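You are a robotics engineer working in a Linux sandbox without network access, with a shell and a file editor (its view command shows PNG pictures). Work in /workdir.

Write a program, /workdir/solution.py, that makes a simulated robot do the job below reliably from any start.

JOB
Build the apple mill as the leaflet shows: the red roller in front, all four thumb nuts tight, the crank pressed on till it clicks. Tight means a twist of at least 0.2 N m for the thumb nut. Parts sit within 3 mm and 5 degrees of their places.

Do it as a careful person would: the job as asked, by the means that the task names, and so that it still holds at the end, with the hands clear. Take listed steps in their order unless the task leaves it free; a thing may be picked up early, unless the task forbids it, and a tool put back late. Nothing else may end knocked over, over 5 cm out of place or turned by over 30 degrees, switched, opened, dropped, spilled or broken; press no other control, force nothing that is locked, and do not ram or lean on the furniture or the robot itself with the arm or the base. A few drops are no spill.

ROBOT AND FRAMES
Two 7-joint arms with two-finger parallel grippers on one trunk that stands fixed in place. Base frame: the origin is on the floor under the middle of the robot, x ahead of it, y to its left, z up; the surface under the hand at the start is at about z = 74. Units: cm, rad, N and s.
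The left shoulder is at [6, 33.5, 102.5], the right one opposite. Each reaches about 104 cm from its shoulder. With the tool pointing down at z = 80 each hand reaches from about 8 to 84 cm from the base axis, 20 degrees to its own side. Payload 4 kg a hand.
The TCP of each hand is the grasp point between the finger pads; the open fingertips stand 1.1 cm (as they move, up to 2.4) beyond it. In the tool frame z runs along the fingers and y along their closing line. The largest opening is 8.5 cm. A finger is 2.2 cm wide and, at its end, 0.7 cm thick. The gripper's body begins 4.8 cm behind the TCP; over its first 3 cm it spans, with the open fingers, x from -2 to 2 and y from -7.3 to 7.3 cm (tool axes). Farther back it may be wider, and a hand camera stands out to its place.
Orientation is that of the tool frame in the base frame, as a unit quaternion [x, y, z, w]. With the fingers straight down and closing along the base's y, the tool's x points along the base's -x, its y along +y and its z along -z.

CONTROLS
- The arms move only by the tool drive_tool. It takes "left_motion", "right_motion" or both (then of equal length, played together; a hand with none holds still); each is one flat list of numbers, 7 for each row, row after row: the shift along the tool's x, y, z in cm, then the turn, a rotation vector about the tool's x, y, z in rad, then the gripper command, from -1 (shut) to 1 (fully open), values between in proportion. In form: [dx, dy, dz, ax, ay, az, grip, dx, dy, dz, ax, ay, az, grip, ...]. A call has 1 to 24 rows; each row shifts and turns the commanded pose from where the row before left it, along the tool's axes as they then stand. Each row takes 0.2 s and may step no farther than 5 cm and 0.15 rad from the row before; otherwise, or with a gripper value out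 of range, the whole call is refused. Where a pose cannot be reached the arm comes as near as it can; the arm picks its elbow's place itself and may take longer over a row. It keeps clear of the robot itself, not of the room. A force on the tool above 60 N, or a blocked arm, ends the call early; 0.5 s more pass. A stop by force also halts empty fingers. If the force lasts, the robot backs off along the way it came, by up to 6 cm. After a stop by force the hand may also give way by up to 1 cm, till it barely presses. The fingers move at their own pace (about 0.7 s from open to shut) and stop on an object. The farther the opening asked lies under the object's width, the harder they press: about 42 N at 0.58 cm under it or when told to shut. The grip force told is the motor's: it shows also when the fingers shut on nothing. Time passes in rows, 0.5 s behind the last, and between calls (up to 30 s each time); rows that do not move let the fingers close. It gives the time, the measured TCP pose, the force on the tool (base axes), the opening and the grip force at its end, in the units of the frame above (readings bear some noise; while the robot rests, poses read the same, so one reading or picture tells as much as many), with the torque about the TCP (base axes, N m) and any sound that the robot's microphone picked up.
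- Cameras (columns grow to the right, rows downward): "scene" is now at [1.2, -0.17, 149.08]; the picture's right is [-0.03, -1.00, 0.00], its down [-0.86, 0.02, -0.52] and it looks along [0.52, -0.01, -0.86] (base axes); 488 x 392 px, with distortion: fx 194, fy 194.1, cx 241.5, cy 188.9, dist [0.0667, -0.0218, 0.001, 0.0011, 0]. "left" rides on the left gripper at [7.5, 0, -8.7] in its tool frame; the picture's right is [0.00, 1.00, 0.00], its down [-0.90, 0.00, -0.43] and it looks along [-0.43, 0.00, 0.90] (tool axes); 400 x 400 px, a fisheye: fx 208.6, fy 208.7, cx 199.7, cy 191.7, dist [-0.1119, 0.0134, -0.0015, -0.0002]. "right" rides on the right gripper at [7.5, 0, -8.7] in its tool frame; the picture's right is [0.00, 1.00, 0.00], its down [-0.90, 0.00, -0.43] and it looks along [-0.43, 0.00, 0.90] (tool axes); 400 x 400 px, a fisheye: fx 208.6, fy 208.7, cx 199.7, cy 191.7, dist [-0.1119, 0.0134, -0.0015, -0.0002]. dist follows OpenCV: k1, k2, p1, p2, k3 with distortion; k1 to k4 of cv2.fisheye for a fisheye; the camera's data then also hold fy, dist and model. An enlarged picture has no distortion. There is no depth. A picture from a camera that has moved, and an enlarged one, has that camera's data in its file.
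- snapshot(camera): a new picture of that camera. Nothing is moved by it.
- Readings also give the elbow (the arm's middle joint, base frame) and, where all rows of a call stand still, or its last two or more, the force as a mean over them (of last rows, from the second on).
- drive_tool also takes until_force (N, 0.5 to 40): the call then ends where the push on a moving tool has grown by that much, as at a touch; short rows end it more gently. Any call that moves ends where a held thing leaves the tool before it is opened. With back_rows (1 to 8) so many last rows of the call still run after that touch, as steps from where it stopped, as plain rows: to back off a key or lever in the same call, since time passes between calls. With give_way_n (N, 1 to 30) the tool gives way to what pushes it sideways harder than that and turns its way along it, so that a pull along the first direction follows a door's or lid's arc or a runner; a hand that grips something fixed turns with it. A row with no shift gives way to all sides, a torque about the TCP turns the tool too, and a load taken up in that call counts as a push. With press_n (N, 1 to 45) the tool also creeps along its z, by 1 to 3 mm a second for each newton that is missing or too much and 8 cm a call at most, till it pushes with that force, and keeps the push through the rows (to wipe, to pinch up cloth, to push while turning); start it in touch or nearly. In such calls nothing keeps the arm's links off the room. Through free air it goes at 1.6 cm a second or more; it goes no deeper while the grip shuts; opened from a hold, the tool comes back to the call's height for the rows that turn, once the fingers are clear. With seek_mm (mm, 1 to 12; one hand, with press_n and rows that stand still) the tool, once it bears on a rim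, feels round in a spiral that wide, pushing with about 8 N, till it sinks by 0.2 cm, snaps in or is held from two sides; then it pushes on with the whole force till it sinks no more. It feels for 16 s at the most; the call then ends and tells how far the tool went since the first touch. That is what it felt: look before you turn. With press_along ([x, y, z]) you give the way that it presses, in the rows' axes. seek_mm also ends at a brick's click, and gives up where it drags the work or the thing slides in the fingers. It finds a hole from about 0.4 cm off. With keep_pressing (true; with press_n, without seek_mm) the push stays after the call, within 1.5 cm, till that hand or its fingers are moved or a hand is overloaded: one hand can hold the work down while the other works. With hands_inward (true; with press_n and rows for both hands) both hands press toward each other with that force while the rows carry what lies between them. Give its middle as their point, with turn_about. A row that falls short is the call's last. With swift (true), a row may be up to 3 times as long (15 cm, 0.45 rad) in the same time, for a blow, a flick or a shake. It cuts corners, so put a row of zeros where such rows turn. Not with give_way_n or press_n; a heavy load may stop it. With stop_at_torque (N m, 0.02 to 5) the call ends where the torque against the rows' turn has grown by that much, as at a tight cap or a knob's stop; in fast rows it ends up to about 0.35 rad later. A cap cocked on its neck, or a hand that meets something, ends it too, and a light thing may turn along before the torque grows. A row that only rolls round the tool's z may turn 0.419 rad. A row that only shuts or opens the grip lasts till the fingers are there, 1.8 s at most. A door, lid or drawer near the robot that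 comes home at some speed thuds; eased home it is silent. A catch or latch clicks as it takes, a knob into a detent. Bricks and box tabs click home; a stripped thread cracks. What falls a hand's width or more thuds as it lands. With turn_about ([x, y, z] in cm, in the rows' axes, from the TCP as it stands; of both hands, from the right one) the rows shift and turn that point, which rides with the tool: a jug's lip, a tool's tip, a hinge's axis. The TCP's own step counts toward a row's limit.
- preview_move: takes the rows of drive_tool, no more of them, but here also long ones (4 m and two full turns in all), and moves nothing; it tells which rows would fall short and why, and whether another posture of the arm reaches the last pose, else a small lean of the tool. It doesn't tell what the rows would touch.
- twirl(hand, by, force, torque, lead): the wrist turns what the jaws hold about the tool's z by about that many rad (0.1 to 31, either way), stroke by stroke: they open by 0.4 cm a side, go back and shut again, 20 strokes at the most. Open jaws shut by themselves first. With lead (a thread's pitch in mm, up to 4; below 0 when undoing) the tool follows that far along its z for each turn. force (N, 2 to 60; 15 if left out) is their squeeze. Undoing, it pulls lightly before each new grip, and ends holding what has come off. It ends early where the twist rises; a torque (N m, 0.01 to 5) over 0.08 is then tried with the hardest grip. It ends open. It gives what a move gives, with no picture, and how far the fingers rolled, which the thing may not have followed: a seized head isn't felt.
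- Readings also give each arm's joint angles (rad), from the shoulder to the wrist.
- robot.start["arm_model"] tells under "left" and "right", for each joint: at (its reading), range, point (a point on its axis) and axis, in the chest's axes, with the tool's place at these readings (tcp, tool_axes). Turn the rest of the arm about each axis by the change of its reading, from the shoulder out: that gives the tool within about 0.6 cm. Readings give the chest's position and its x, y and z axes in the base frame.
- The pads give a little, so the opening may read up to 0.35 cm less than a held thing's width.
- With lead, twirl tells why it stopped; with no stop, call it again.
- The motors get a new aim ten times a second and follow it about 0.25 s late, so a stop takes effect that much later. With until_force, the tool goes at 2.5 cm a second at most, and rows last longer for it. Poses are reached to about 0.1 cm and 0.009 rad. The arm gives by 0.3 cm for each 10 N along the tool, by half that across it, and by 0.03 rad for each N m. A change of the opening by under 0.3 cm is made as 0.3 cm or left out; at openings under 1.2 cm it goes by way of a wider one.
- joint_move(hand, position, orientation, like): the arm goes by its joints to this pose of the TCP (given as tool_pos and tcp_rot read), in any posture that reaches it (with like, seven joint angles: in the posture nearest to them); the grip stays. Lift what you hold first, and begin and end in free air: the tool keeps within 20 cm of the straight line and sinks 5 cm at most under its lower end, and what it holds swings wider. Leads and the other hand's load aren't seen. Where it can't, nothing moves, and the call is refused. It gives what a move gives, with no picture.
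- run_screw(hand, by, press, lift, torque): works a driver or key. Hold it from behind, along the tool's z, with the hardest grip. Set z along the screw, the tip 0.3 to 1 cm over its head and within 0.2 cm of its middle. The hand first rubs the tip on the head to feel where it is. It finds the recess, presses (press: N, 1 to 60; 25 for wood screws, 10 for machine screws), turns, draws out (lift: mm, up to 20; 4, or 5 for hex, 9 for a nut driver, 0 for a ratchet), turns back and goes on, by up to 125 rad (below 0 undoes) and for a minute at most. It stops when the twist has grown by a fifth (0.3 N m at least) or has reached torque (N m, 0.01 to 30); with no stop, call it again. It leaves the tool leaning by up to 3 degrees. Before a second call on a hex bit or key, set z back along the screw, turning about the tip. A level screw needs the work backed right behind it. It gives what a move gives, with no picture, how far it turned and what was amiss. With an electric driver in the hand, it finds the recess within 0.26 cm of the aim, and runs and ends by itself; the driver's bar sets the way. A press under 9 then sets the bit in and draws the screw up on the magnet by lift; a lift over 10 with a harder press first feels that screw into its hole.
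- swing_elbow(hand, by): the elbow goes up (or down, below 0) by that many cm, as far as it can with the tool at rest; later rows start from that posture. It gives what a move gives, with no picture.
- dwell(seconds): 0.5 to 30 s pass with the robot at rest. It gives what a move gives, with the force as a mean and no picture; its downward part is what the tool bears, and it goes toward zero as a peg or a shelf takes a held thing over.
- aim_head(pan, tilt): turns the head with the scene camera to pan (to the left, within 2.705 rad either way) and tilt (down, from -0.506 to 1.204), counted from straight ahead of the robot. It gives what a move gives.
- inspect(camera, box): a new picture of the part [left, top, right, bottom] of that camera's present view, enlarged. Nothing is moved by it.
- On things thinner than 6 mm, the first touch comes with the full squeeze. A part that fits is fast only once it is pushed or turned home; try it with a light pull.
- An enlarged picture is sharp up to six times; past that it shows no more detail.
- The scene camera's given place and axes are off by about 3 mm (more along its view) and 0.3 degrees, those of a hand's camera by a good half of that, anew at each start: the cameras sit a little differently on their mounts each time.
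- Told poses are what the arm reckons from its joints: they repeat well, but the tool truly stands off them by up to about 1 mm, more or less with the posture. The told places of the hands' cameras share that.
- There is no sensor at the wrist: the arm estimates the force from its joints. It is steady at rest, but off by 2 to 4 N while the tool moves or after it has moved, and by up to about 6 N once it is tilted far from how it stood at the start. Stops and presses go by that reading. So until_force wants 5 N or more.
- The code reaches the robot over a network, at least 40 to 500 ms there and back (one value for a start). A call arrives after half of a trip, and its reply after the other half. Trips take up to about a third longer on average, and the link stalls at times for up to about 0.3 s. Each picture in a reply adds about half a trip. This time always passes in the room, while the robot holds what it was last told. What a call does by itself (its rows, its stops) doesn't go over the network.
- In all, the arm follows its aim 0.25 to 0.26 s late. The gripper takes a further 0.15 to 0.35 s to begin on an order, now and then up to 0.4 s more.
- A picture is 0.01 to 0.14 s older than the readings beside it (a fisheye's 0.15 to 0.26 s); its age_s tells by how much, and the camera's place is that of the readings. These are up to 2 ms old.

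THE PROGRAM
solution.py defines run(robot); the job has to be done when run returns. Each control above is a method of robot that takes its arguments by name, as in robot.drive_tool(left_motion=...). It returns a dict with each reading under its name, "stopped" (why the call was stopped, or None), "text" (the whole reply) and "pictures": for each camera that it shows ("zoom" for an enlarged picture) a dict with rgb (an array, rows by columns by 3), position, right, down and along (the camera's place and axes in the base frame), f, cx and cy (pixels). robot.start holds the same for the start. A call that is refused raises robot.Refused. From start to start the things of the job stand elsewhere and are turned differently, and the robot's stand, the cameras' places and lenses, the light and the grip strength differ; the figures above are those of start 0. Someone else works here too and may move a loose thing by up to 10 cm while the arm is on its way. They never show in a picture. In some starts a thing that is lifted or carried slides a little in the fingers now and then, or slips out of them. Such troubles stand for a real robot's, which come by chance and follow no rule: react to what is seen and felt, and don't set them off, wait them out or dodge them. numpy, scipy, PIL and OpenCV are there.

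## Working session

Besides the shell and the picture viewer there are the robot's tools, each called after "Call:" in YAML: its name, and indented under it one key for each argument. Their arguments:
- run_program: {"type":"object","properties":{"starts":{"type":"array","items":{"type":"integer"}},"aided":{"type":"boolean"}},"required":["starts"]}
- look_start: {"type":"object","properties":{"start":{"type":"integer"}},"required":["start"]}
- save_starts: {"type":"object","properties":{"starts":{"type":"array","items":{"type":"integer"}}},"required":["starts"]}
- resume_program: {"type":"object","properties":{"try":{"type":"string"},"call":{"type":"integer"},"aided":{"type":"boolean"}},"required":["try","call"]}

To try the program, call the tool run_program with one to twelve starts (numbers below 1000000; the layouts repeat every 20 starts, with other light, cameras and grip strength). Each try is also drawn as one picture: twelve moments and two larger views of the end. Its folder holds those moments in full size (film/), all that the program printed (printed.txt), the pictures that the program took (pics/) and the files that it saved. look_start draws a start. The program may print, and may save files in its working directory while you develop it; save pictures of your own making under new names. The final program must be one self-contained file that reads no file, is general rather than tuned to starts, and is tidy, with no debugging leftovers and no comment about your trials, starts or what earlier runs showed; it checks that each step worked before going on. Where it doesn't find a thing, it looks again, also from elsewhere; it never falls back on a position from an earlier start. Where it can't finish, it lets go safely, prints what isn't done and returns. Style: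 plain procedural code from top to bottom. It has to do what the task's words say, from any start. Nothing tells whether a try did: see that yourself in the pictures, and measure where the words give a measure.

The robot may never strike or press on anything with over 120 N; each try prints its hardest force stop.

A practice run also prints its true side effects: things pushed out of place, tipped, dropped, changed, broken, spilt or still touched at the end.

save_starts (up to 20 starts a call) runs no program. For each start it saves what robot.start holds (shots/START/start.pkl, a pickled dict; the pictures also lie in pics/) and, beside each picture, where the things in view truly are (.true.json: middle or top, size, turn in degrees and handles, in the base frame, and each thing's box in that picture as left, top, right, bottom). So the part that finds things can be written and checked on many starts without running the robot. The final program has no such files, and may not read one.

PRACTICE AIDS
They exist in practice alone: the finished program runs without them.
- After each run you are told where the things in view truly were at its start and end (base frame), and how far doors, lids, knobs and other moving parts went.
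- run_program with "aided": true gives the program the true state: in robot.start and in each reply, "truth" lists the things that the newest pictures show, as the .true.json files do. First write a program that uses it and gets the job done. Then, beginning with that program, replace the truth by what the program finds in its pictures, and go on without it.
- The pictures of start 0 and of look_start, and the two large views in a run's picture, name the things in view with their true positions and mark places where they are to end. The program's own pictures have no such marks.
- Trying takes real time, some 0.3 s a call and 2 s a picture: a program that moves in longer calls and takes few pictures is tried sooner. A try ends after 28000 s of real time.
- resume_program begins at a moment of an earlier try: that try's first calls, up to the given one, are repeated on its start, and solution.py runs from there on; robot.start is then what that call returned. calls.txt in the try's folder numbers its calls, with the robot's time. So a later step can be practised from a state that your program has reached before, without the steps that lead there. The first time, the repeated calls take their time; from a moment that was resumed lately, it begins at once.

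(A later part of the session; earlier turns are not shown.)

Call:
run_program:
  starts: [12,13,14,15,16,17,18,19,0,3,5,8]
  aided: true

```text
start 12: the program ran to its end; ended at 211 s after 135 calls; force stops 0; side effects: none; picture: runs/026_start12/film.png
truly, at the start (base frame, cm): pulp pan middle [50.4, 45.7, 76.5], turned -77.0 degrees; bearing block middle [30.4, 39.3, 75.3], turned 6.0 degrees; bearing block middle [32.5, 31.8, 75.3], turned 138.0 degrees; bearing block middle [58.7, 27.9, 75.3], turned 27.0 degrees; bearing block middle [29.7, 1.3, 75.3], turned -84.0 degrees; drive roller middle [44.1, 24.1, 77.1], turned 180.0 degrees; idle roller middle [51.9, 25.5, 77.1], turned 0.0 degrees; clamp bar middle [52.2, -16.3, 75.0], turned -96.0 degrees; clamp bar middle [51.0, -23.1, 75.0], turned 84.0 degrees; apple hopper middle [54.2, -43.2, 78.8], turned 41.0 degrees; thumb nut middle [45.4, -10.3, 74.8], turned -94.0 degrees; thumb nut middle [30.7, -7.1, 74.8], turned 118.0 degrees; thumb nut middle [50.5, -10.8, 74.8], turned -107.0 degrees; thumb nut middle [41.6, -15.0, 74.8], turned -99.0 degrees; mill crank middle [35.7, -27.5, 77.0], turned -65.0 degrees
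truly, at the end (base frame, cm): pulp pan middle [50.4, 45.7, 76.5], turned -77.0 degrees; bearing block middle [30.4, 39.3, 75.3], turned 6.0 degrees; bearing block middle [32.5, 31.8, 75.3], turned 138.0 degrees; bearing block middle [58.7, 27.9, 75.3], turned 27.0 degrees; bearing block middle [29.7, 1.3, 75.3], turned -84.0 degrees; drive roller middle [44.1, 24.1, 77.1], turned 180.0 degrees; idle roller middle [51.9, 25.5, 77.1], turned 0.0 degrees; clamp bar middle [52.2, -16.3, 75.0], turned -96.0 degrees; clamp bar middle [51.0, -23.1, 75.0], turned 84.0 degrees; apple hopper middle [54.2, -43.2, 78.8], turned 41.0 degrees; thumb nut middle [45.4, -10.3, 74.8], turned -94.0 degrees; thumb nut middle [30.7, -7.1, 74.8], turned 118.0 degrees; thumb nut middle [50.5, -10.8, 74.8], turned -107.0 degrees; thumb nut middle [41.6, -15.0, 74.8], turned -99.0 degrees; mill crank middle [35.7, -27.5, 77.0], turned -65.0 degrees
Stopped: there is no way to grip the pan
Not done: pan, block, block, block, block, white roller, red roller, bar, bar, nut, nut, nut, nut, hopper, crank

start 13: the program ran to its end; ended at 1806 s after 528 calls; force stops 0; side effects: none; picture: runs/026_start13/film.png
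truly, at the start (base frame, cm): pulp pan middle [44.0, 38.3, 76.5], turned 99.0 degrees; bearing block middle [31.9, -13.8, 75.3], turned 126.0 degrees; bearing block middle [58.6, 9.7, 75.3], turned -86.0 degrees; bearing block middle [37.1, 11.9, 75.3], turned -97.0 degrees; bearing block middle [35.5, -5.4, 75.3], turned -85.0 degrees; drive roller middle [44.1, 14.2, 77.1], turned -180.0 degrees; idle roller middle [51.9, 15.5, 77.1], turned 0.0 degrees; clamp bar middle [58.4, -22.1, 75.0], turned -96.0 degrees; clamp bar middle [52.7, -30.1, 75.0], turned -90.0 degrees; apple hopper middle [59.8, -43.6, 78.8], turned -45.0 degrees; thumb nut middle [30.3, -18.6, 74.8], turned -108.0 degrees; thumb nut middle [31.9, -32.7, 74.8], turned -141.0 degrees; thumb nut middle [39.7, -22.0, 74.8], turned -103.0 degrees; thumb nut middle [38.9, -31.7, 74.8], turned -10.0 degrees; mill crank middle [33.4, -42.5, 77.0], turned -88.0 degrees; mill leaflet middle [74.5, 18.5, 87.3], turned -89.0 degrees
truly, at the end (base frame, cm): pulp pan middle [46.8, -6.9, 77.3], turned -90.0 degrees; bearing block middle [46.5, -13.4, 85.0], turned 90.0 degrees; bearing block middle [51.6, -0.6, 85.0], turned -89.0 degrees; bearing block middle [46.5, -0.6, 85.0], turned -90.0 degrees; bearing block middle [51.7, -13.4, 85.0], turned -90.0 degrees; drive roller middle [46.5, -8.0, 85.6], turned 0.0 degrees; idle roller middle [51.6, -7.0, 85.6], turned 0.0 degrees; clamp bar middle [49.0, -13.4, 87.4], turned -90.0 degrees; clamp bar middle [49.0, -0.6, 87.4], turned -90.0 degrees; apple hopper middle [49.0, -6.9, 92.1], turned -91.0 degrees; thumb nut middle [42.8, -13.4, 88.2], turned 59.0 degrees; thumb nut middle [55.2, -13.4, 88.2], turned -77.0 degrees; thumb nut middle [55.2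, -0.6, 88.2], turned 145.0 degrees; thumb nut middle [42.8, -0.6, 88.2], turned 145.0 degrees; mill crank middle [46.5, -18.8, 82.2], turned -180.0 degrees
The apple mill is built.

start 14: the program ran to its end; ended at 1902 s after 630 calls; force stops 0; side effects: none; picture: runs/026_start14/film.png
truly, at the start (base frame, cm): pulp pan middle [49.3, 31.1, 76.5], turned 2.0 degrees; bearing block middle [27.1, 9.9, 75.3], turned -157.0 degrees; bearing block middle [31.4, 6.2, 75.3], turned -172.0 degrees; bearing block middle [25.0, -8.9, 75.3], turned 106.0 degrees; bearing block middle [32.5, 13.3, 75.3], turned 135.0 degrees; drive roller middle [39.1, 9.2, 77.1], turned -180.0 degrees; idle roller middle [46.9, 10.5, 77.1], turned 0.0 degrees; clamp bar middle [51.1, -25.8, 75.0], turned -90.0 degrees; clamp bar middle [52.7, -34.0, 75.0], turned -84.0 degrees; apple hopper middle [59.2, -47.8, 78.8], turned -21.0 degrees; thumb nut middle [39.1, -33.0, 74.8], turned -100.0 degrees; thumb nut middle [36.7, -40.0, 74.8], turned -39.0 degrees; thumb nut middle [38.7, -25.7, 74.8], turned 99.0 degrees; thumb nut middle [30.0, -21.2, 74.8], turned -126.0 degrees; mill crank middle [36.4, -49.9, 75.1], turned -157.0 degrees; mill leaflet middle [69.7, 3.9, 87.3], turned -87.0 degrees
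truly, at the end (base frame, cm): pulp pan middle [41.8, -12.1, 77.3], turned -90.0 degrees; bearing block middle [41.4, -5.6, 85.0], turned -90.0 degrees; bearing block middle [46.7, -18.4, 85.0], turned -90.0 degrees; bearing block middle [46.6, -5.6, 85.0], turned 91.0 degrees; bearing block middle [41.4, -18.4, 85.0], turned 90.0 degrees; drive roller middle [41.4, -13.3, 85.6], turned -180.0 degrees; idle roller middle [46.6, -12.0, 85.6], turned 0.0 degrees; clamp bar middle [44.0, -18.4, 87.4], turned -90.0 degrees; clamp bar middle [44.0, -5.5, 87.4], turned -90.0 degrees; apple hopper middle [44.0, -11.8, 92.1], turned -90.0 degrees; thumb nut middle [37.8, -18.4, 88.2], turned -22.0 degrees; thumb nut middle [37.8, -5.6, 88.2], turned 116.0 degrees; thumb nut middle [50.2, -5.6, 88.2], turned 124.0 degrees; mill crank middle [41.5, -24.1, 82.2], turned 0.0 degrees; nutrient tin middle [39.0, 81.0, 74.9], turned -98.0 degrees
The apple mill is built.

start 15: the program ran to its end; ended at 509 s after 280 calls; force stops 0; side effects: none; picture: runs/026_start15/film.png
truly, at the start (base frame, cm): pulp pan middle [51.6, 37.3, 76.5], turned 17.0 degrees; bearing block middle [35.6, 20.9, 75.3], turned -139.0 degrees; bearing block middle [38.0, -1.5, 75.3], turned -117.0 degrees; bearing block middle [28.8, -6.4, 75.3], turned -76.0 degrees; bearing block middle [36.9, 30.0, 75.3], turned -71.0 degrees; drive roller middle [44.1, 14.2, 77.1], turned -180.0 degrees; idle roller middle [51.9, 15.5, 77.1], turned 0.0 degrees; clamp bar middle [60.3, -22.8, 75.0], turned 103.0 degrees; clamp bar middle [52.3, -30.6, 75.0], turned -90.0 degrees; apple hopper middle [58.0, -42.4, 78.8], turned -164.0 degrees; thumb nut middle [31.2, -10.9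, 74.8], turned -53.0 degrees; thumb nut middle [33.2, -32.3, 74.8], turned -61.0 degrees; thumb nut middle [44.2, -25.1, 74.8], turned -65.0 degrees; thumb nut middle [30.0, -16.0, 74.8], turned -96.0 degrees; mill crank middle [33.0, -46.4, 75.1], turned -144.0 degrees; mill leaflet middle [74.5, 11.9, 87.3], turned -91.0 degrees
truly, at the end (base frame, cm): pulp pan middle [51.6, 36.9, 76.5], turned 16.0 degrees; bearing block middle [35.6, 20.9, 75.3], turned -139.0 degrees; bearing block middle [38.1, -1.6, 75.3], turned -117.0 degrees; bearing block middle [28.8, -6.4, 75.3], turned -76.0 degrees; bearing block middle [36.9, 30.0, 75.3], turned -71.0 degrees; drive roller middle [44.1, 14.2, 77.1], turned -180.0 degrees; idle roller middle [51.9, 15.5, 77.1], turned 0.0 degrees; clamp bar middle [60.3, -22.8, 75.0], turned 103.0 degrees; clamp bar middle [52.3, -30.6, 75.0], turned -90.0 degrees; apple hopper middle [58.0, -42.4, 78.8], turned -164.0 degrees; thumb nut middle [31.2, -10.9, 74.8], turned -53.0 degrees; thumb nut middle [33.2, -32.3, 74.8], turned -61.0 degrees; thumb nut middle [44.2, -25.1, 74.8], turned -65.0 degrees; thumb nut middle [30.0, -16.0, 74.8], turned -96.0 degrees; mill crank middle [33.0, -46.4, 75.1], turned -144.0 degrees
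Stopped: the pan met something between the walls
Not done: pan, block, block, block, block, white roller, red roller, bar, bar, nut, nut, nut, nut, hopper, crank

start 16: the program ran to its end; ended at 439 s after 249 calls; force stops 0; side effects: none; picture: runs/026_start16/film.png
truly, at the start (base frame, cm): pulp pan middle [38.8, 25.7, 76.5], turned -178.0 degrees; bearing block middle [39.4, -1.0, 75.3], turned 86.0 degrees; bearing block middle [40.1, -9.2, 75.3], turned -13.0 degrees; bearing block middle [32.7, -22.0, 75.3], turned 172.0 degrees; bearing block middle [41.3, 8.8, 75.3], turned 18.0 degrees; drive roller middle [49.1, 14.1, 77.1], turned 180.0 degrees; idle roller middle [56.9, 15.5, 77.1], turned 0.0 degrees; clamp bar middle [58.8, -22.2, 75.0], turned -82.0 degrees; clamp bar middle [67.7, -31.0, 75.0], turned -70.0 degrees; apple hopper middle [59.6, -50.2, 78.8], turned 129.0 degrees; thumb nut middle [46.4, -31.3, 74.8], turned -94.0 degrees; thumb nut middle [37.1, -26.4, 74.8], turned -77.0 degrees; thumb nut middle [39.8, -21.4, 74.8], turned -73.0 degrees; thumb nut middle [44.8, -20.6, 74.8], turned 11.0 degrees; mill crank middle [34.8, -41.0, 77.0], turned -106.0 degrees; mill leaflet middle [78.1, 14.0, 87.3], turned -89.0 degrees
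truly, at the end (base frame, cm): pulp pan middle [51.8, -6.9, 77.3], turned -89.0 degrees; bearing block middle [39.4, -1.0, 75.3], turned 86.0 degrees; bearing block middle [40.1, -9.2, 75.3], turned -13.0 degrees; bearing block middle [32.7, -22.0, 75.3], turned 172.0 degrees; bearing block middle [41.3, 8.8, 75.3], turned 18.0 degrees; drive roller middle [49.1, 14.1, 77.1], turned 180.0 degrees; idle roller middle [56.9, 15.5, 77.1], turned 0.0 degrees; clamp bar middle [58.8, -22.2, 75.0], turned -82.0 degrees; clamp bar middle [67.7, -31.0, 75.0], turned -70.0 degrees; apple hopper middle [59.6, -50.2, 78.8], turned 129.0 degrees; thumb nut middle [46.4, -31.3, 74.8], turned -94.0 degrees; thumb nut middle [37.1, -26.4, 74.8], turned -77.0 degrees; thumb nut middle [39.8, -21.4, 74.8], turned -73.0 degrees; thumb nut middle [44.8, -20.6, 74.8], turned 11.0 degrees; mill crank middle [34.8, -41.0, 77.0], turned -106.0 degrees
Stopped: no pan is in sight
Not done: pan, block, block, block, block, white roller, red roller, bar, bar, nut, nut, nut, nut, hopper, crank

start 17: the program ran to its end; ended at 1635 s after 543 calls; force stops 0; side effects: none; picture: runs/026_start17/film.png
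truly, at the start (base frame, cm): pulp pan middle [46.3, 46.2, 76.5], turned -125.0 degrees; bearing block middle [37.3, 27.4, 75.3], turned -28.0 degrees; bearing block middle [34.4, 0.9, 75.3], turned 8.0 degrees; bearing block middle [58.3, 18.3, 75.3], turned 20.0 degrees; bearing block middle [33.8, 11.0, 75.3], turned 138.0 degrees; drive roller middle [44.1, 24.1, 77.1], turned 180.0 degrees; idle roller middle [51.9, 25.5, 77.1], turned 0.0 degrees; clamp bar middle [59.0, -10.8, 75.0], turned -75.0 degrees; clamp bar middle [51.0, -20.1, 75.0], turned -78.0 degrees; apple hopper middle [55.0, -35.0, 78.8], turned 119.0 degrees; thumb nut middle [33.2, -4.4, 74.8], turned -101.0 degrees; thumb nut middle [28.0, -19.9, 74.8], turned -80.0 degrees; thumb nut middle [36.0, -10.4, 74.8], turned -105.0 degrees; thumb nut middle [38.1, -15.2, 74.8], turned -83.0 degrees; mill crank middle [35.4, -39.6, 75.1], turned 166.0 degrees; mill leaflet middle [74.7, 19.5, 87.3], turned -97.0 degrees
truly, at the end (base frame, cm): pulp pan middle [46.8, 3.2, 77.3], turned -90.0 degrees; bearing block middle [46.4, 9.4, 85.0], turned -90.0 degrees; bearing block middle [46.4, -3.4, 85.0], turned 90.0 degrees; bearing block middle [51.6, 9.4, 85.0], turned 91.0 degrees; bearing block middle [51.6, -3.4, 85.0], turned 91.0 degrees; drive roller middle [46.5, 1.8, 85.6], turned 0.0 degrees; idle roller middle [51.6, 3.0, 85.6], turned 0.0 degrees; clamp bar middle [49.0, -3.4, 87.4], turned -90.0 degrees; clamp bar middle [49.0, 9.3, 87.4], turned -90.0 degrees; apple hopper middle [49.0, 3.0, 92.1], turned 89.0 degrees; thumb nut middle [55.2, 9.4, 88.2], turned 71.0 degrees; thumb nut middle [55.2, -3.4, 88.2], turned 178.0 degrees; thumb nut middle [42.8, -3.4, 88.2], turned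 68.0 degrees; thumb nut middle [42.8, 9.4, 88.2], turned 164.0 degrees; mill crank middle [46.6, -9.0, 82.2], turned 0.0 degrees
The apple mill is built.

start 18: the program ran to its end; ended at 198 s after 136 calls; force stops 0; side effects: none; picture: runs/026_start18/film.png
truly, at the start (base frame, cm): pulp pan middle [54.7, 55.5, 76.5], turned 129.0 degrees; bearing block middle [35.3, 8.4, 75.3], turned 160.0 degrees; bearing block middle [58.5, 28.8, 75.3], turned -60.0 degrees; bearing block middle [29.4, 38.9, 75.3], turned 12.0 degrees; bearing block middle [40.6, 53.8, 75.3], turned -118.0 degrees; drive roller middle [44.1, 29.1, 77.1], turned 180.0 degrees; idle roller middle [51.9, 30.5, 77.1], turned 0.0 degrees; clamp bar middle [63.1, -5.7, 75.0], turned -95.0 degrees; clamp bar middle [66.5, -11.6, 75.0], turned -93.0 degrees; apple hopper middle [57.0, -28.0, 78.8], turned 40.0 degrees; thumb nut middle [33.6, -6.7, 74.8], turned -87.0 degrees; thumb nut middle [28.3, -14.8, 74.8], turned -68.0 degrees; thumb nut middle [33.2, 3.5, 74.8], turned -96.0 degrees; thumb nut middle [38.2, -6.7, 74.8], turned -84.0 degrees; mill crank middle [39.4, -24.4, 77.0], turned -114.0 degrees
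truly, at the end (base frame, cm): pulp pan middle [54.7, 55.5, 76.5], turned 129.0 degrees; bearing block middle [35.3, 8.4, 75.3], turned 160.0 degrees; bearing block middle [58.5, 28.8, 75.3], turned -60.0 degrees; bearing block middle [29.4, 38.9, 75.3], turned 12.0 degrees; bearing block middle [40.6, 53.8, 75.3], turned -118.0 degrees; drive roller middle [44.1, 29.1, 77.1], turned 180.0 degrees; idle roller middle [51.9, 30.5, 77.1], turned 0.0 degrees; clamp bar middle [63.1, -5.7, 75.0], turned -95.0 degrees; clamp bar middle [66.5, -11.6, 75.0], turned -93.0 degrees; apple hopper middle [57.0, -28.0, 78.8], turned 40.0 degrees; thumb nut middle [33.6, -6.7, 74.8], turned -87.0 degrees; thumb nut middle [28.3, -14.8, 74.8], turned -68.0 degrees; thumb nut middle [33.2, 3.5, 74.8], turned -96.0 degrees; thumb nut middle [38.2, -6.7, 74.8], turned -84.0 degrees; mill crank middle [39.4, -24.4, 77.0], turned -114.0 degrees
Stopped: there is no way to grip the pan
Not done: pan, block, block, block, block, white roller, red roller, bar, bar, nut, nut, nut, nut, hopper, crank

start 19: the program ran to its end; ended at 1758 s after 525 calls; force stops 0; side effects: none; picture: runs/026_start19/film.png
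truly, at the start (base frame, cm): pulp pan middle [44.4, 50.7, 76.5], turned -153.0 degrees; bearing block middle [33.3, 28.2, 75.3], turned 27.0 degrees; bearing block middle [32.3, 34.0, 75.3], turned 53.0 degrees; bearing block middle [59.0, 20.2, 75.3], turned -109.0 degrees; bearing block middle [62.2, -4.5, 75.3], turned -117.0 degrees; drive roller middle [44.1, 24.1, 77.1], turned 180.0 degrees; idle roller middle [51.9, 25.5, 77.1], turned 0.0 degrees; clamp bar middle [62.4, -10.5, 75.0], turned -80.0 degrees; clamp bar middle [59.7, -18.3, 75.0], turned -88.0 degrees; apple hopper middle [63.8, -30.0, 78.8], turned -84.0 degrees; thumb nut middle [30.3, -11.9, 74.8], turned -149.0 degrees; thumb nut middle [33.2, -5.1, 74.8], turned -59.0 degrees; thumb nut middle [47.3, -17.9, 74.8], turned -110.0 degrees; thumb nut middle [32.5, -17.9, 74.8], turned -61.0 degrees; mill crank middle [48.6, -33.3, 77.0], turned -82.0 degrees
truly, at the end (base frame, cm): pulp pan middle [46.8, 3.2, 77.3], turned -90.0 degrees; bearing block middle [46.4, 9.4, 85.0], turned 90.0 degrees; bearing block middle [51.6, -3.4, 85.0], turned -90.0 degrees; bearing block middle [51.6, 9.4, 85.0], turned -90.0 degrees; bearing block middle [46.4, -3.4, 85.0], turned -90.0 degrees; drive roller middle [46.5, 1.6, 85.6], turned 0.0 degrees; idle roller middle [51.5, 3.0, 85.6], turned 0.0 degrees; clamp bar middle [49.0, -3.4, 87.4], turned -90.0 degrees; clamp bar middle [49.0, 9.5, 87.4], turned -90.0 degrees; apple hopper middle [49.0, 3.1, 92.1], turned -91.0 degrees; thumb nut middle [42.8, -3.4, 88.2], turned 109.0 degrees; thumb nut middle [55.2, 9.4, 88.2], turned 110.0 degrees; thumb nut middle [42.8, 9.4, 88.2], turned 135.0 degrees; thumb nut middle [55.2, -3.4, 88.2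], turned -180.0 degrees; mill crank middle [46.4, -9.2, 82.2], turned 179.0 degrees
The apple mill is built.

start 0: the program ran to its end; ended at 1639 s after 528 calls; force stops 0; side effects: none; picture: runs/026_start0/film.png
truly, at the start (base frame, cm): pulp pan middle [42.9, 48.1, 76.5], turned 82.0 degrees; bearing block middle [29.3, 6.8, 75.3], turned 75.0 degrees; bearing block middle [57.8, 21.9, 75.3], turned 111.0 degrees; bearing block middle [33.9, 18.7, 75.3], turned 157.0 degrees; bearing block middle [46.3, -10.2, 75.3], turned -137.0 degrees; drive roller middle [44.1, 24.1, 77.1], turned 180.0 degrees; idle roller middle [51.9, 25.5, 77.1], turned 0.0 degrees; clamp bar middle [35.1, 0.6, 75.0], turned -177.0 degrees; clamp bar middle [62.5, -20.5, 75.0], turned 86.0 degrees; apple hopper middle [47.2, -44.7, 78.8], turned -152.0 degrees; thumb nut middle [34.2, -11.1, 74.8], turned -112.0 degrees; thumb nut middle [31.8, -17.9, 74.8], turned -103.0 degrees; thumb nut middle [51.3, -16.1, 74.8], turned -105.0 degrees; thumb nut middle [28.5, -8.7, 74.8], turned -78.0 degrees; mill crank middle [44.7, -27.7, 75.1], turned -161.0 degrees; mill leaflet middle [73.5, 26.4, 87.3], turned -82.0 degrees
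truly, at the end (base frame, cm): pulp pan middle [46.8, 3.0, 77.3], turned -90.0 degrees; bearing block middle [51.6, -3.4, 85.0], turned 90.0 degrees; bearing block middle [51.6, 9.4, 85.0], turned 90.0 degrees; bearing block middle [46.4, 9.4, 85.0], turned 91.0 degrees; bearing block middle [46.4, -3.4, 85.0], turned -90.0 degrees; drive roller middle [46.4, 1.8, 85.6], turned 0.0 degrees; idle roller middle [51.6, 3.0, 85.6], turned 0.0 degrees; clamp bar middle [49.0, 9.4, 87.4], turned -90.0 degrees; clamp bar middle [49.0, -3.4, 87.4], turned 90.0 degrees; apple hopper middle [49.1, 3.1, 92.1], turned -90.0 degrees; thumb nut middle [42.8, -3.4, 88.2], turned -134.0 degrees; thumb nut middle [42.8, 9.4, 88.2], turned 137.0 degrees; thumb nut middle [55.2, -3.4, 88.2], turned -43.0 degrees; thumb nut middle [55.2, 9.4, 88.2], turned 87.0 degrees; mill crank middle [46.6, -8.9, 82.2], turned 1.0 degrees
The apple mill is built.

start 3: the program ran to its end; ended at 1695 s after 560 calls; force stops 0; side effects: none; picture: runs/026_start3/film.png
truly, at the start (base frame, cm): pulp pan middle [43.1, 35.7, 76.5], turned 157.0 degrees; bearing block middle [28.5, 11.9, 75.3], turned 134.0 degrees; bearing block middle [28.3, 24.1, 75.3], turned -135.0 degrees; bearing block middle [33.5, 15.0, 75.3], turned -107.0 degrees; bearing block middle [32.1, 28.7, 75.3], turned -77.0 degrees; drive roller middle [39.1, 9.2, 77.1], turned -180.0 degrees; idle roller middle [46.9, 10.5, 77.1], turned 0.0 degrees; clamp bar middle [49.6, -28.5, 75.0], turned -87.0 degrees; clamp bar middle [54.8, -18.0, 75.0], turned -7.0 degrees; apple hopper middle [53.8, -44.1, 78.8], turned 51.0 degrees; thumb nut middle [26.1, -27.7, 74.8], turned -93.0 degrees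; thumb nut middle [32.7, -40.4, 74.8], turned -119.0 degrees; thumb nut middle [28.0, -18.5, 74.8], turned -65.0 degrees; thumb nut middle [36.7, -29.8, 74.8], turned -68.0 degrees; mill crank middle [30.8, -54.0, 75.1], turned 72.0 degrees; mill leaflet middle [64.9, 12.6, 87.3], turned -90.0 degrees
truly, at the end (base frame, cm): pulp pan middle [41.8, -11.9, 77.3], turned -90.0 degrees; bearing block middle [46.6, -18.3, 85.0], turned 90.0 degrees; bearing block middle [41.4, -5.6, 85.0], turned -90.0 degrees; bearing block middle [46.6, -5.5, 85.0], turned -90.0 degrees; bearing block middle [41.4, -18.4, 85.0], turned -90.0 degrees; drive roller middle [41.4, -13.1, 85.6], turned 0.0 degrees; idle roller middle [46.6, -12.0, 85.6], turned 0.0 degrees; clamp bar middle [44.0, -5.6, 87.4], turned -90.0 degrees; clamp bar middle [44.0, -18.4, 87.4], turned -90.0 degrees; apple hopper middle [44.0, -11.9, 92.1], turned 89.0 degrees; thumb nut middle [37.8, -18.4, 88.2], turned 73.0 degrees; thumb nut middle [50.2, -18.4, 88.2], turned 29.0 degrees; thumb nut middle [50.2, -5.6, 88.2], turned -166.0 degrees; thumb nut middle [37.8, -5.6, 88.2], turned 99.0 degrees; mill crank middle [44.7, -26.4, 75.2], turned 144.0 degrees; nutrient tin middle [39.0, 81.0, 74.9], turned -98.0 degrees
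Stopped: the crank did not click
Not done: crank

start 5: the program ran to its end; ended at 1789 s after 583 calls; force stops 0; side effects: none; picture: runs/026_start5/film.png
truly, at the start (base frame, cm): pulp pan middle [49.3, 36.9, 76.5], turned -158.0 degrees; bearing block middle [30.7, 29.9, 75.3], turned 22.0 degrees; bearing block middle [33.0, 9.9, 75.3], turned -86.0 degrees; bearing block middle [60.4, -2.0, 75.3], turned -149.0 degrees; bearing block middle [59.7, -20.0, 75.3], turned 67.0 degrees; drive roller middle [44.1, 9.2, 77.1], turned -180.0 degrees; idle roller middle [51.9, 10.5, 77.1], turned 0.0 degrees; clamp bar middle [32.9, -4.9, 75.0], turned -15.0 degrees; clamp bar middle [61.7, -31.0, 75.0], turned 78.0 degrees; apple hopper middle [60.7, -49.5, 78.8], turned -5.0 degrees; thumb nut middle [30.8, -25.3, 74.8], turned 53.0 degrees; thumb nut middle [37.1, -38.7, 74.8], turned -93.0 degrees; thumb nut middle [47.8, -32.2, 74.8], turned -72.0 degrees; thumb nut middle [45.1, -39.1, 74.8], turned -83.0 degrees; mill crank middle [37.2, -57.0, 75.1], turned -161.0 degrees; mill leaflet middle [75.5, 10.4, 87.3], turned -87.0 degrees
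truly, at the end (base frame, cm): pulp pan middle [46.8, -12.1, 77.3], turned -90.0 degrees; bearing block middle [51.6, -18.4, 85.0], turned -90.0 degrees; bearing block middle [51.6, -5.6, 85.0], turned -90.0 degrees; bearing block middle [46.4, -18.4, 85.0], turned -89.0 degrees; bearing block middle [46.4, -5.6, 85.0], turned 91.0 degrees; drive roller middle [46.4, -13.1, 85.6], turned 0.0 degrees; idle roller middle [51.6, -12.1, 85.6], turned 0.0 degrees; clamp bar middle [49.1, -18.4, 87.4], turned -90.0 degrees; clamp bar middle [49.1, -5.7, 87.4], turned 90.0 degrees; apple hopper middle [49.1, -11.9, 92.1], turned -91.0 degrees; thumb nut middle [42.8, -5.6, 88.2], turned -91.0 degrees; thumb nut middle [55.2, -18.4, 88.2], turned 135.0 degrees; thumb nut middle [42.8, -18.4, 88.2], turned -174.0 degrees; thumb nut middle [55.2, -5.6, 88.2], turned -6.0 degrees; mill crank middle [41.0, -23.5, 75.3], turned -11.0 degrees
Stopped: the crank did not click
Not done: crank

start 8: the program ran to its end; ended at 1622 s after 521 calls; force stops 0; side effects: none; picture: runs/026_start8/film.png
truly, at the start (base frame, cm): pulp pan middle [54.2, 40.8, 76.5], turned 104.0 degrees; bearing block middle [34.8, -1.9, 75.3], turned 55.0 degrees; bearing block middle [41.3, 7.9, 75.3], turned -50.0 degrees; bearing block middle [43.0, 2.2, 75.3], turned -122.0 degrees; bearing block middle [33.9, 29.1, 75.3], turned -132.0 degrees; drive roller middle [49.1, 14.2, 77.1], turned -180.0 degrees; idle roller middle [56.9, 15.5, 77.1], turned 0.0 degrees; clamp bar middle [39.9, -11.8, 75.0], turned -144.0 degrees; clamp bar middle [68.3, -20.7, 75.0], turned -87.0 degrees; apple hopper middle [59.2, -36.2, 78.8], turned 108.0 degrees; thumb nut middle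 [34.6, -21.6, 74.8], turned -89.0 degrees; thumb nut middle [38.1, -26.9, 74.8], turned 28.0 degrees; thumb nut middle [49.3, -23.3, 74.8], turned -104.0 degrees; thumb nut middle [43.8, -28.0, 74.8], turned -85.0 degrees; mill crank middle [41.6, -36.5, 75.1], turned -157.0 degrees
truly, at the end (base frame, cm): pulp pan middle [51.8, -7.0, 77.3], turned -90.0 degrees; bearing block middle [56.6, -13.4, 85.0], turned 90.0 degrees; bearing block middle [56.6, -0.6, 85.0], turned -90.0 degrees; bearing block middle [51.4, -0.5, 85.0], turned -90.0 degrees; bearing block middle [51.5, -13.4, 85.0], turned -90.0 degrees; drive roller middle [51.5, -8.2, 85.6], turned -180.0 degrees; idle roller middle [56.6, -6.9, 85.6], turned 0.0 degrees; clamp bar middle [54.0, -13.4, 87.4], turned -90.0 degrees; clamp bar middle [54.1, -0.6, 87.4], turned -90.0 degrees; apple hopper middle [54.1, -6.8, 92.1], turned 90.0 degrees; thumb nut middle [47.8, -0.6, 88.2], turned -24.0 degrees; thumb nut middle [60.2, -13.4, 88.2], turned 179.0 degrees; thumb nut middle [47.8, -13.4, 88.2], turned -22.0 degrees; thumb nut middle [60.2, -0.6, 88.2], turned -18.0 degrees; mill crank middle [51.6, -19.0, 82.2], turned 1.0 degrees
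The apple mill is built.
```

```bash
cd /workdir; cat /tmp/fuzz.txt | grep -v " ok " | cut -c1-170 | head -50; grep -c " ok " /tmp/fuzz.txt; for s in 3 5 13 17; do echo "== $s"; awk '/plan crank/{c++} c>=1' runs/026_start$s/log.txt | grep -v "joint_move\|wide" | cut -c1-190 | tail -22; done
```

```text
      WARN joint move
12
== 3
[497|1571] MISHAP the crank slipped out of the fingers
[503|1580] found crank 0.71 [  38.69  -24.18   75.25 -127.67  123.96    3.23]
[503|1580] plan crank right aside [  6.8   -4.39  -1.92 -25.68 -21.25 -86.98] 4.3 -2.6
[508|1596] look crank [0.68 0.68 0.27 0.15] [ 0.    0.03  0.05 -0.   -0.   -0.23]
[511|1604] gripped 1.87 1.9 [-0.02  0.04  0.05  0.13 -0.02 -0.12]
[517|1618]     drive_tool | stopped in row 12 (right hand): TOUCH
[519|1621] plan crank right  [  0.    -3.08  -1.59 -23.51 -23.51 -87.75] 5.0 -2.7
[523|1626] look crank [0.56 0.56 0.21 0.11] [ 0.13 -0.05  0.05  0.01 -0.   -0.14]
[526|1633] gripped 2.59 2.6 [-0.01 -0.05 -0.03 -0.07  0.04 -0.01]
[527|1634]     drive_tool | stopped in row 5 (right hand): the held thing left the tool; the commanded pose is now the measured one
[527|1634] MISHAP the crank slipped out of the fingers
[531|1640] found crank 0.63 [ 49.75 -44.22  73.95 -89.93   4.14  -4.14]
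[531|1640] plan crank right  [  0.    -3.08  -1.59 -23.51 -23.51 -87.75] 5.0 0.3
[535|1645] look crank [0.56 0.55 0.21 0.15] [ 0.01 -0.    0.05  0.01 -0.   -0.5 ]
[538|1652] gripped 2.59 2.6 [ 0.05  0.   -0.    0.13  0.04  0.2 ]
[546|1665] held 0.79 [ 0.01 -0.04  0.    0.22  0.49 -0.33] frame 0.72 345 [-0.03 -0.12 -0.03] 0.0 TRUE [ 0.02  0.07 -0.04] yaw 180.0 tilt 90
[546|1665] off [-0.05  0.08  0.01  0.46 -0.29 -0.11]
[548|1670]     drive_tool | stopped in row 15 (right hand): TOUCH
[548|1670] down [-0.03  0.17  0.02  0.22 -0.35  0.02] [ 1.4 -1.  -0.8]
[549|1672] press 16.0 [  -3.01  -12.07   13.12 -107.97  101.64   13.63] [ -2.4 -16.8   0.8]
[550|1674] press 24.0 [  -2.96  -12.01   13.14 -107.73  102.33   13.02] [ -3.1 -23.8   1.3]
[558|1691] GAVE UP crank the crank did not click
== 5
[548|1719] plan crank right  [  -0.     -3.08    1.59 -110.4   110.4    29.58] 5.0 -0.9
[553|1730] look crank [0.71 0.7  0.27 0.19] [-0.12  0.13 -0.07  0.    0.    0.13]
[557|1739] gripped 2.59 2.6 [ 0.01  0.01  0.06  0.12 -0.03 -0.27]
[565|1752] held 0.86 [ 0.03 -0.01  0.    0.35  0.14  0.04] frame 0.84 232 [-0.06 -0.08 -0.02] 0.01 TRUE [-0.02 -0.09 -0.01] yaw 0.0 tilt 90
[565|1752] off [ 0.04  0.08 -0.09 -0.36 -0.35  0.1 ]
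[568|1758]     drive_tool | stopped in row 15 (right hand): TOUCH
[568|1758] down [-0.01  0.2   0.04  0.03 -0.29 -0.04] [ 1.3 -3.7 -0.1]
[569|1760] press 16.0 [  -1.84  -11.96   12.93  110.51 -127.19  -63.19] [  0.1 -15.3   0.7]
[570|1762] press 24.0 [  -1.8   -11.92   12.93  110.19 -127.17  -62.47] [ -1.6 -24.1   0.6]
[580|1782] GAVE UP crank the crank did not click
== 13
[487|1716] plan crank right  [ -1.01  -2.81   0.    37.89 104.09 104.09] 5.0 -3.1
[493|1732] look crank [0.63 0.63 0.21 0.2 ] [-0.07  0.13  0.02 -0.    0.   -0.36]
[496|1741] gripped 2.58 2.6 [ 0.01  0.    0.08 -0.   -0.02  0.13]
[505|1757] held 0.75 [ 0.02 -0.01  0.02  0.12  0.23  0.06] frame 0.59 223 [ 0.   -0.12 -0.01] 0.01 TRUE [-0.04 -0.05 -0.02] yaw -179.0 tilt 90
[505|1757] off [-0.03  0.15 -0.07 -0.18  0.25  0.2 ]
[507|1763]     drive_tool | stopped in row 15 (right hand): TOUCH
[507|1763] down [ 0.06  0.16 -0.01 -0.25  0.21  0.01] [ 0.  -1.2 -1.1]
[508|1765] press 16.0 [ -2.49 -11.76  12.51 -98.03 -97.64 -44.84] [ -2.9 -15.7   0.6]
[509|1767] press 24.0 [ -2.49 -11.73  12.53 -98.77 -97.76 -44.59] [ -6.7 -24.6   2.9]
[517|1782]     drive_tool | stopped in row 11 (right hand): TOUCH
[518|1784]     drive_tool | heard: snap
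[518|1784] press 32.0 [  -2.53  -13.62   12.64 -102.15 -101.6   -41.31] [ -8.8 -29.9   2.1]
[525|1797] placed crank [0.69 0.69 0.69 0.43 0.43 0.47 0.48 0.46 0.48] [0.07 0.07 0.  ] [-0.07  0.24 -0.72] TRUE [-0.01  0.14 -0.16] yaw -180.0 tilt 90
[525|1797] CHECKPOINT crank
== 17
[480|1516] plan crank right  [  -0.     -2.78    1.74 -115.23  115.23   22.4 ] 5.0 -1.7
[484|1526] look crank [0.74 0.74 0.28 0.2 ] [-0.2   0.07  0.07  0.   -0.   -0.32]
[487|1532] gripped 2.6 2.6 [-0.07 -0.02  0.05 -0.08 -0.42 -0.01]
[495|1543] held 0.88 [-0.07  0.01 -0.    0.14  0.04  0.15] frame 0.77 235 [ 0.02 -0.07 -0.01] -0.0 TRUE [-0.   -0.07 -0.04] yaw 0.0 tilt 90
[495|1543] off [ 0.01  0.15  0.01  0.   -0.25 -0.5 ]
[499|1550]     drive_tool | stopped in row 15 (right hand): TOUCH
[499|1550] down [-0.    0.16  0.07 -0.08  0.34 -0.07] [ 0.8 -2.3  3. ]
[500|1551] press 16.0 [  -1.63  -11.7    13.07  110.16 -122.71  -54.22] [ -1.8 -15.8   5.3]
[501|1553] press 24.0 [  -1.62  -11.63   13.08  109.79 -122.66  -53.6 ] [ -4.4 -24.5   5.1]
[511|1573]     drive_tool | stopped in row 9 (right hand): TOUCH
[512|1575]     drive_tool | heard: snap
[512|1575] press 32.0 [  -2.57  -13.63   12.54 -102.25 -100.82  -41.21] [ -8.5 -29.3   7.9]
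[519|1585] placed crank [0.61 0.41 0.6  0.44 0.6  0.44 0.4  0.45 0.45] [0.07 0.17 0.03] [-0.35 -2.73 -0.58] TRUE [ 0.04 -0.08 -0.13] yaw 0.0 tilt 90
[527|1600] placed crank [0.58 0.59 0.57 0.45 0.57 0.45 0.43 0.45 0.43] [0.05 0.07 0.03] [-0.13 -2.72 -0.56] TRUE [-0.03 -0.08 -0.13] yaw 0.0 tilt 90
[535|1616] placed crank [0.59 0.61 0.59 0.44 0.59 0.44 0.42 0.44 0.44] [0.05 0.07 0.03] [-0.22 -2.47 -0.55] TRUE [-0.02 -0.09 -0.13] yaw 0.0 tilt 90
[540|1628] CHECKPOINT crank
```

```bash
cd /workdir; for s in 15 16; do echo "== $s"; awk '/plan pan/{c++} c>=1' runs/026_start$s/log.txt | grep -v "joint_move" | cut -c1-190 | head -26; done; ls runs/026_start15/*.jpg runs/026_start16/*.jpg | head -40 | tr '\n' ' '
```

```text
== 15
[70|136] plan pan left  [ -9.92   0.     4.9    0.   165.     0.  ] 4.6 -3.5
[75|144] look pan [0.76 0.41 0.14] [ 0.02  0.08  0.    0.01 -0.   -0.21]
[78|152] gripped 2.21 2.2 [-0.02 -0.02  0.06 -0.05 -0.02 -0.1 ]
[81|155]    wide 0.75 0.76 [-0.04 -0.03  0.07  0.04 -1.48  0.  ]
[86|164]    wide 0.65 0.66 [-0.01 -0.02  0.01  0.12 -1.51 -0.49]
[86|164] held 0.65 [ 0.   -0.02  0.    0.   -1.38 -0.4 ] frame 0.75 215 [-0.01 -0.03  0.  ] 0.0 TRUE [-0.05  0.02 -0.13] yaw -90.0 tilt 0
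[86|164] off [ 0.13  0.03  0.2   0.02 -1.31  0.15]
[89|167]    wide 0.61 0.61 [-0.   -0.02  0.    0.03 -1.38 -0.47]
[89|167] held 0.61 [-0.   -0.02 -0.   -0.   -1.31 -0.39] frame 0.76 203 [-0.02 -0.04  0.01] 0.01 TRUE [-0.06  0.02 -0.16] yaw -90.0 tilt 2
[89|167] off [-0.03  0.04 -0.09  0.15  0.26  0.15]
[91|173]     drive_tool | stopped in row 12 (left hand): TOUCH
[91|173] MISHAP the pan met something between the walls
[96|180]    wide 0.64 0.66 [-0.13 -0.04  0.02  0.97  1.18  1.41]
[96|180] held 0.64 [-0.12 -0.04  0.    0.33  1.16  1.46] frame 0.75 208 [-0.   -0.02 -0.  ] -0.0 TRUE [-0.07  0.27 -0.18] yaw -90.0 tilt 5
[96|180] off [-0.14 -0.28 -0.38  0.38  2.52 -1.58]
[99|182]    wide 0.65 0.63 [-0.28 -0.09  0.24  0.17  2.96 -0.43]
[99|182] held 0.65 [-0.12 -0.11 -0.    0.15  1.32 -0.09] frame 0.74 205 [-0.03 -0.01 -0.  ] -0.0 TRUE [-0.13  0.13 -0.13] yaw -89.0 tilt 2
[99|182] off [-0.03  0.11 -0.06 -0.49  0.    1.37]
[102|185]    wide 0.62 0.65 [-0.22 -0.11  0.15 -0.06  2.77 -0.78]
[102|185] held 0.62 [-0.12 -0.11 -0.    0.12  1.31 -0.11] frame 0.74 208 [-0.   -0.02  0.01] 0.0 TRUE [-0.12  0.11 -0.15] yaw -90.0 tilt 2
[102|185] off [-0.07 -0.   -0.07 -0.02  0.11 -0.16]
[105|192]     drive_tool | stopped in row 12 (left hand): TOUCH
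[105|192] MISHAP the pan met something between the walls
[110|199]    wide 0.62 0.62 [-0.26 -0.12  0.19 -0.39  2.71 -0.41]
[110|199] held 0.62 [-0.13 -0.12 -0.    0.07  1.24  0.1 ] frame 0.72 215 [-0.04 -0.04  0.  ] -0.0 TRUE [-0.13  0.17 -0.21] yaw -90.0 tilt 2
[110|199] off [ 0.1   0.02  0.02  0.16 -0.18  0.  ]
== 16
[70|130] plan pan left  [ -9.92   0.     4.9    0.   165.     0.  ] 4.6 -3.6
[74|136] look pan [0.69 0.69 0.48] [-0.15 -0.06  0.   -0.01  0.    0.55]
[77|144] gripped 2.21 2.2 [ 0.01 -0.05  0.04  0.05  0.13 -0.1 ]
[80|147]    wide 0.65 0.66 [-0.01 -0.01  0.09  0.16 -1.7   0.89]
[87|162]    wide 0.5 0.57 [-0.13 -0.04  0.25  0.07 -0.17  0.21]
[87|162] held 0.5 [-0.24 -0.01  0.    0.01  1.66  0.18] frame 0.73 204 [-0.07  0.04 -0.  ] 0.0 TRUE [-0.22  0.05  0.29] yaw -90.0 tilt 0
[87|162] off [ 0.14 -0.1  -0.27  0.16  1.72 -0.41]
[92|166]    wide 0.48 0.62 [-0.13 -0.04  0.25  0.1  -0.2  -0.07]
[92|166] held 0.48 [-0.25 -0.01  0.    0.1   1.71  0.43] frame 0.75 187 [-0.09  0.03  0.  ] -0.0 TRUE [-0.15  0.15  0.31] yaw -90.0 tilt 2
[92|166] off [-0.01 -0.05 -0.03  0.09  0.04 -0.33]
[96|178]     drive_tool | stopped in row 17 (left hand): TOUCH
[96|178] slid [0.05 0.13 0.19 0.15 0.27 0.02] [-2.4 -0.8 -2.6]
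[97|180]     drive_tool | stopped in row 4 (left hand): TOUCH
[101|183] placed pan [0.39 0.35 0.35 0.21] [ 0.05  0.01 -0.02] [-1.79  0.43 -0.26] TRUE [-0.23  0.14  0.07] yaw -89.0 tilt 0
[101|183] MISHAP the pan is not to be seen in its place
[247|434] GAVE UP pan no pan is in sight
runs/026_start15/075_lookpan.jpg runs/026_start15/086_heldpan.jpg runs/026_start15/089_heldpan.jpg runs/026_start15/096_heldpan.jpg runs/026_start15/099_heldpan.jpg runs/026_start15/102_heldpan.jpg runs/026_start15/110_heldpan.jpg runs/026_start15/127_lookpan.jpg runs/026_start15/138_heldpan.jpg runs/026_start15/147_heldpan.jpg runs/026_start15/156_heldpan.jpg runs/026_start15/161_heldpan.jpg runs/026_start15/178_lookpan.jpg runs/026_start15/190_heldpan.jpg runs/026_start15/193_heldpan.jpg runs/026_start15/200_heldpan.jpg runs/026_start15/205_heldpan.jpg runs/026_start15/214_heldpan.jpg runs/026_start15/232_lookpan.jpg runs/026_start15/243_heldpan.jpg runs/026_start15/252_heldpan.jpg runs/026_start15/255_heldpan.jpg runs/026_start15/259_heldpan.jpg runs/026_start15/266_heldpan.jpg runs/026_start16/074_lookpan.jpg runs/026_start16/087_heldpan.jpg runs/026_start16/092_heldpan.jpg runs/026_start16/101_placedpan.jpg runs/026_start16/106_over.jpg runs/026_start16/122_over.jpg runs/026_start16/131_over.jpg runs/026_start16/135_over.jpg runs/026_start16/139_over.jpg runs/026_start16/147_over.jpg runs/026_start16/154_over.jpg runs/026_start16/160_over.jpg runs/026_start16/166_over.jpg runs/026_start16/172_over.jpg runs/026_start16/178_over.jpg runs/026_start16/182_over.jpg 
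```

```bash
cd /workdir && ls && wc -l src/* && cat src/00_head* src/10_geometry*
```

```text
dev
pics
runs
shots
solution.py
src
start0
   13 src/00_head.py
   73 src/10_geometry.py
  126 src/20_shapes.py
  164 src/25_parts.py
   87 src/30_fit.py
  122 src/40_find.py
  263 src/50_move.py
  231 src/60_look.py
  232 src/70_grip.py
  250 src/80_place.py
  113 src/90_job.py
 1674 total
"""Builds the apple mill: pan, bearing blocks, rollers, clamp bars, thumb nuts, hopper, crank.

Parts are found by matching their shapes to the pictures. Each is picked up, compared with its
place in one hand-camera picture, put in by feel and checked. Lengths are in cm."""
from functools import lru_cache
from itertools import product

import cv2
import numpy as np
from numpy.linalg import inv, norm
from scipy.optimize import least_squares
from scipy.spatial import ConvexHull
from scipy.spatial.transform import Rotation
# ---------------------------------------------------------------- poses and cameras

def pose(p=(0, 0, 0), yaw=0.0, pitch=0.0, roll=0.0):
    """A 4 x 4 pose from a place and turns in degrees about z, then y, then x."""
    T = np.eye(4)
    T[:3, :3] = Rotation.from_euler("ZYX", [yaw, pitch, roll], degrees=True).as_matrix()
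    T[:3, 3] = p
    return T


def small_move(v):
    """The pose of a shift v[:3] and a rotation vector v[3:]."""
    T = np.eye(4)
    T[:3, :3] = Rotation.from_rotvec(v[3:]).as_matrix()
    T[:3, 3] = v[:3]
    return T


def as_move(T):
    return np.r_[T[:3, 3], Rotation.from_matrix(T[:3, :3]).as_rotvec()]


def carry(T, points):
    return np.asarray(points, float) @ T[:3, :3].T + T[:3, 3]


def shifted(T, by):
    return pose(by) @ T


def unit(v):
    v = np.asarray(v, float)
    return v / np.maximum(norm(v, axis=-1, keepdims=True), 1e-9)


def yaw_of(T):
    return np.degrees(np.arctan2(T[1, 0], T[0, 0]))


def view_of(picture):
    """A picture with its lens, its camera's pose and a smoothed copy for finding edges."""
    u, _, vt = np.linalg.svd(np.column_stack([picture[k] for k in ("right", "down", "along")]))
    T = pose(picture["position"])
    T[:3, :3] = u @ vt
    image = cv2.GaussianBlur(picture["rgb"].astype(np.float32), (0, 0), 0.8)
    return dict(picture, T=T, image=image)


def project(view, points):
    x, y, z = carry(inv(view["T"]), np.atleast_2d(points)).T
    if view.get("model") == "fisheye":
        r = np.hypot(x, y) + 1e-9
        angle = np.minimum(np.arctan2(r, z), 1.5)
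        bent = angle * np.polyval(np.r_[view["dist"][::-1], 1], angle ** 2) / r
        a, b = x * bent, y * bent
    else:
        a, b = x / np.maximum(z, 0.05), y / np.maximum(z, 0.05)
        if "dist" in view:
            r2 = np.minimum(a * a + b * b, 3.0)
            bent = 1 + view["dist"][0] * r2 + view["dist"][1] * r2 ** 2
            a, b = a * bent, b * bent
    return np.column_stack([view["cx"] + view["f"] * a, view["cy"] + view.get("fy", view["f"]) * b])


def in_picture(view, pixels, margin=2):
    rows, columns = view["rgb"].shape[:2]
    return np.all((pixels >= margin) & (pixels <= [columns - 1 - margin, rows - 1 - margin]), axis=-1)


def colours_at(image, pixels):
    flat = pixels.reshape(-1, pixels.shape[-2], 2).astype(np.float32)
    got = cv2.remap(image, flat[..., 0], flat[..., 1], cv2.INTER_LINEAR, borderMode=cv2.BORDER_REPLICATE)
    return got.reshape(pixels.shape[:-1] + image.shape[2:])
```

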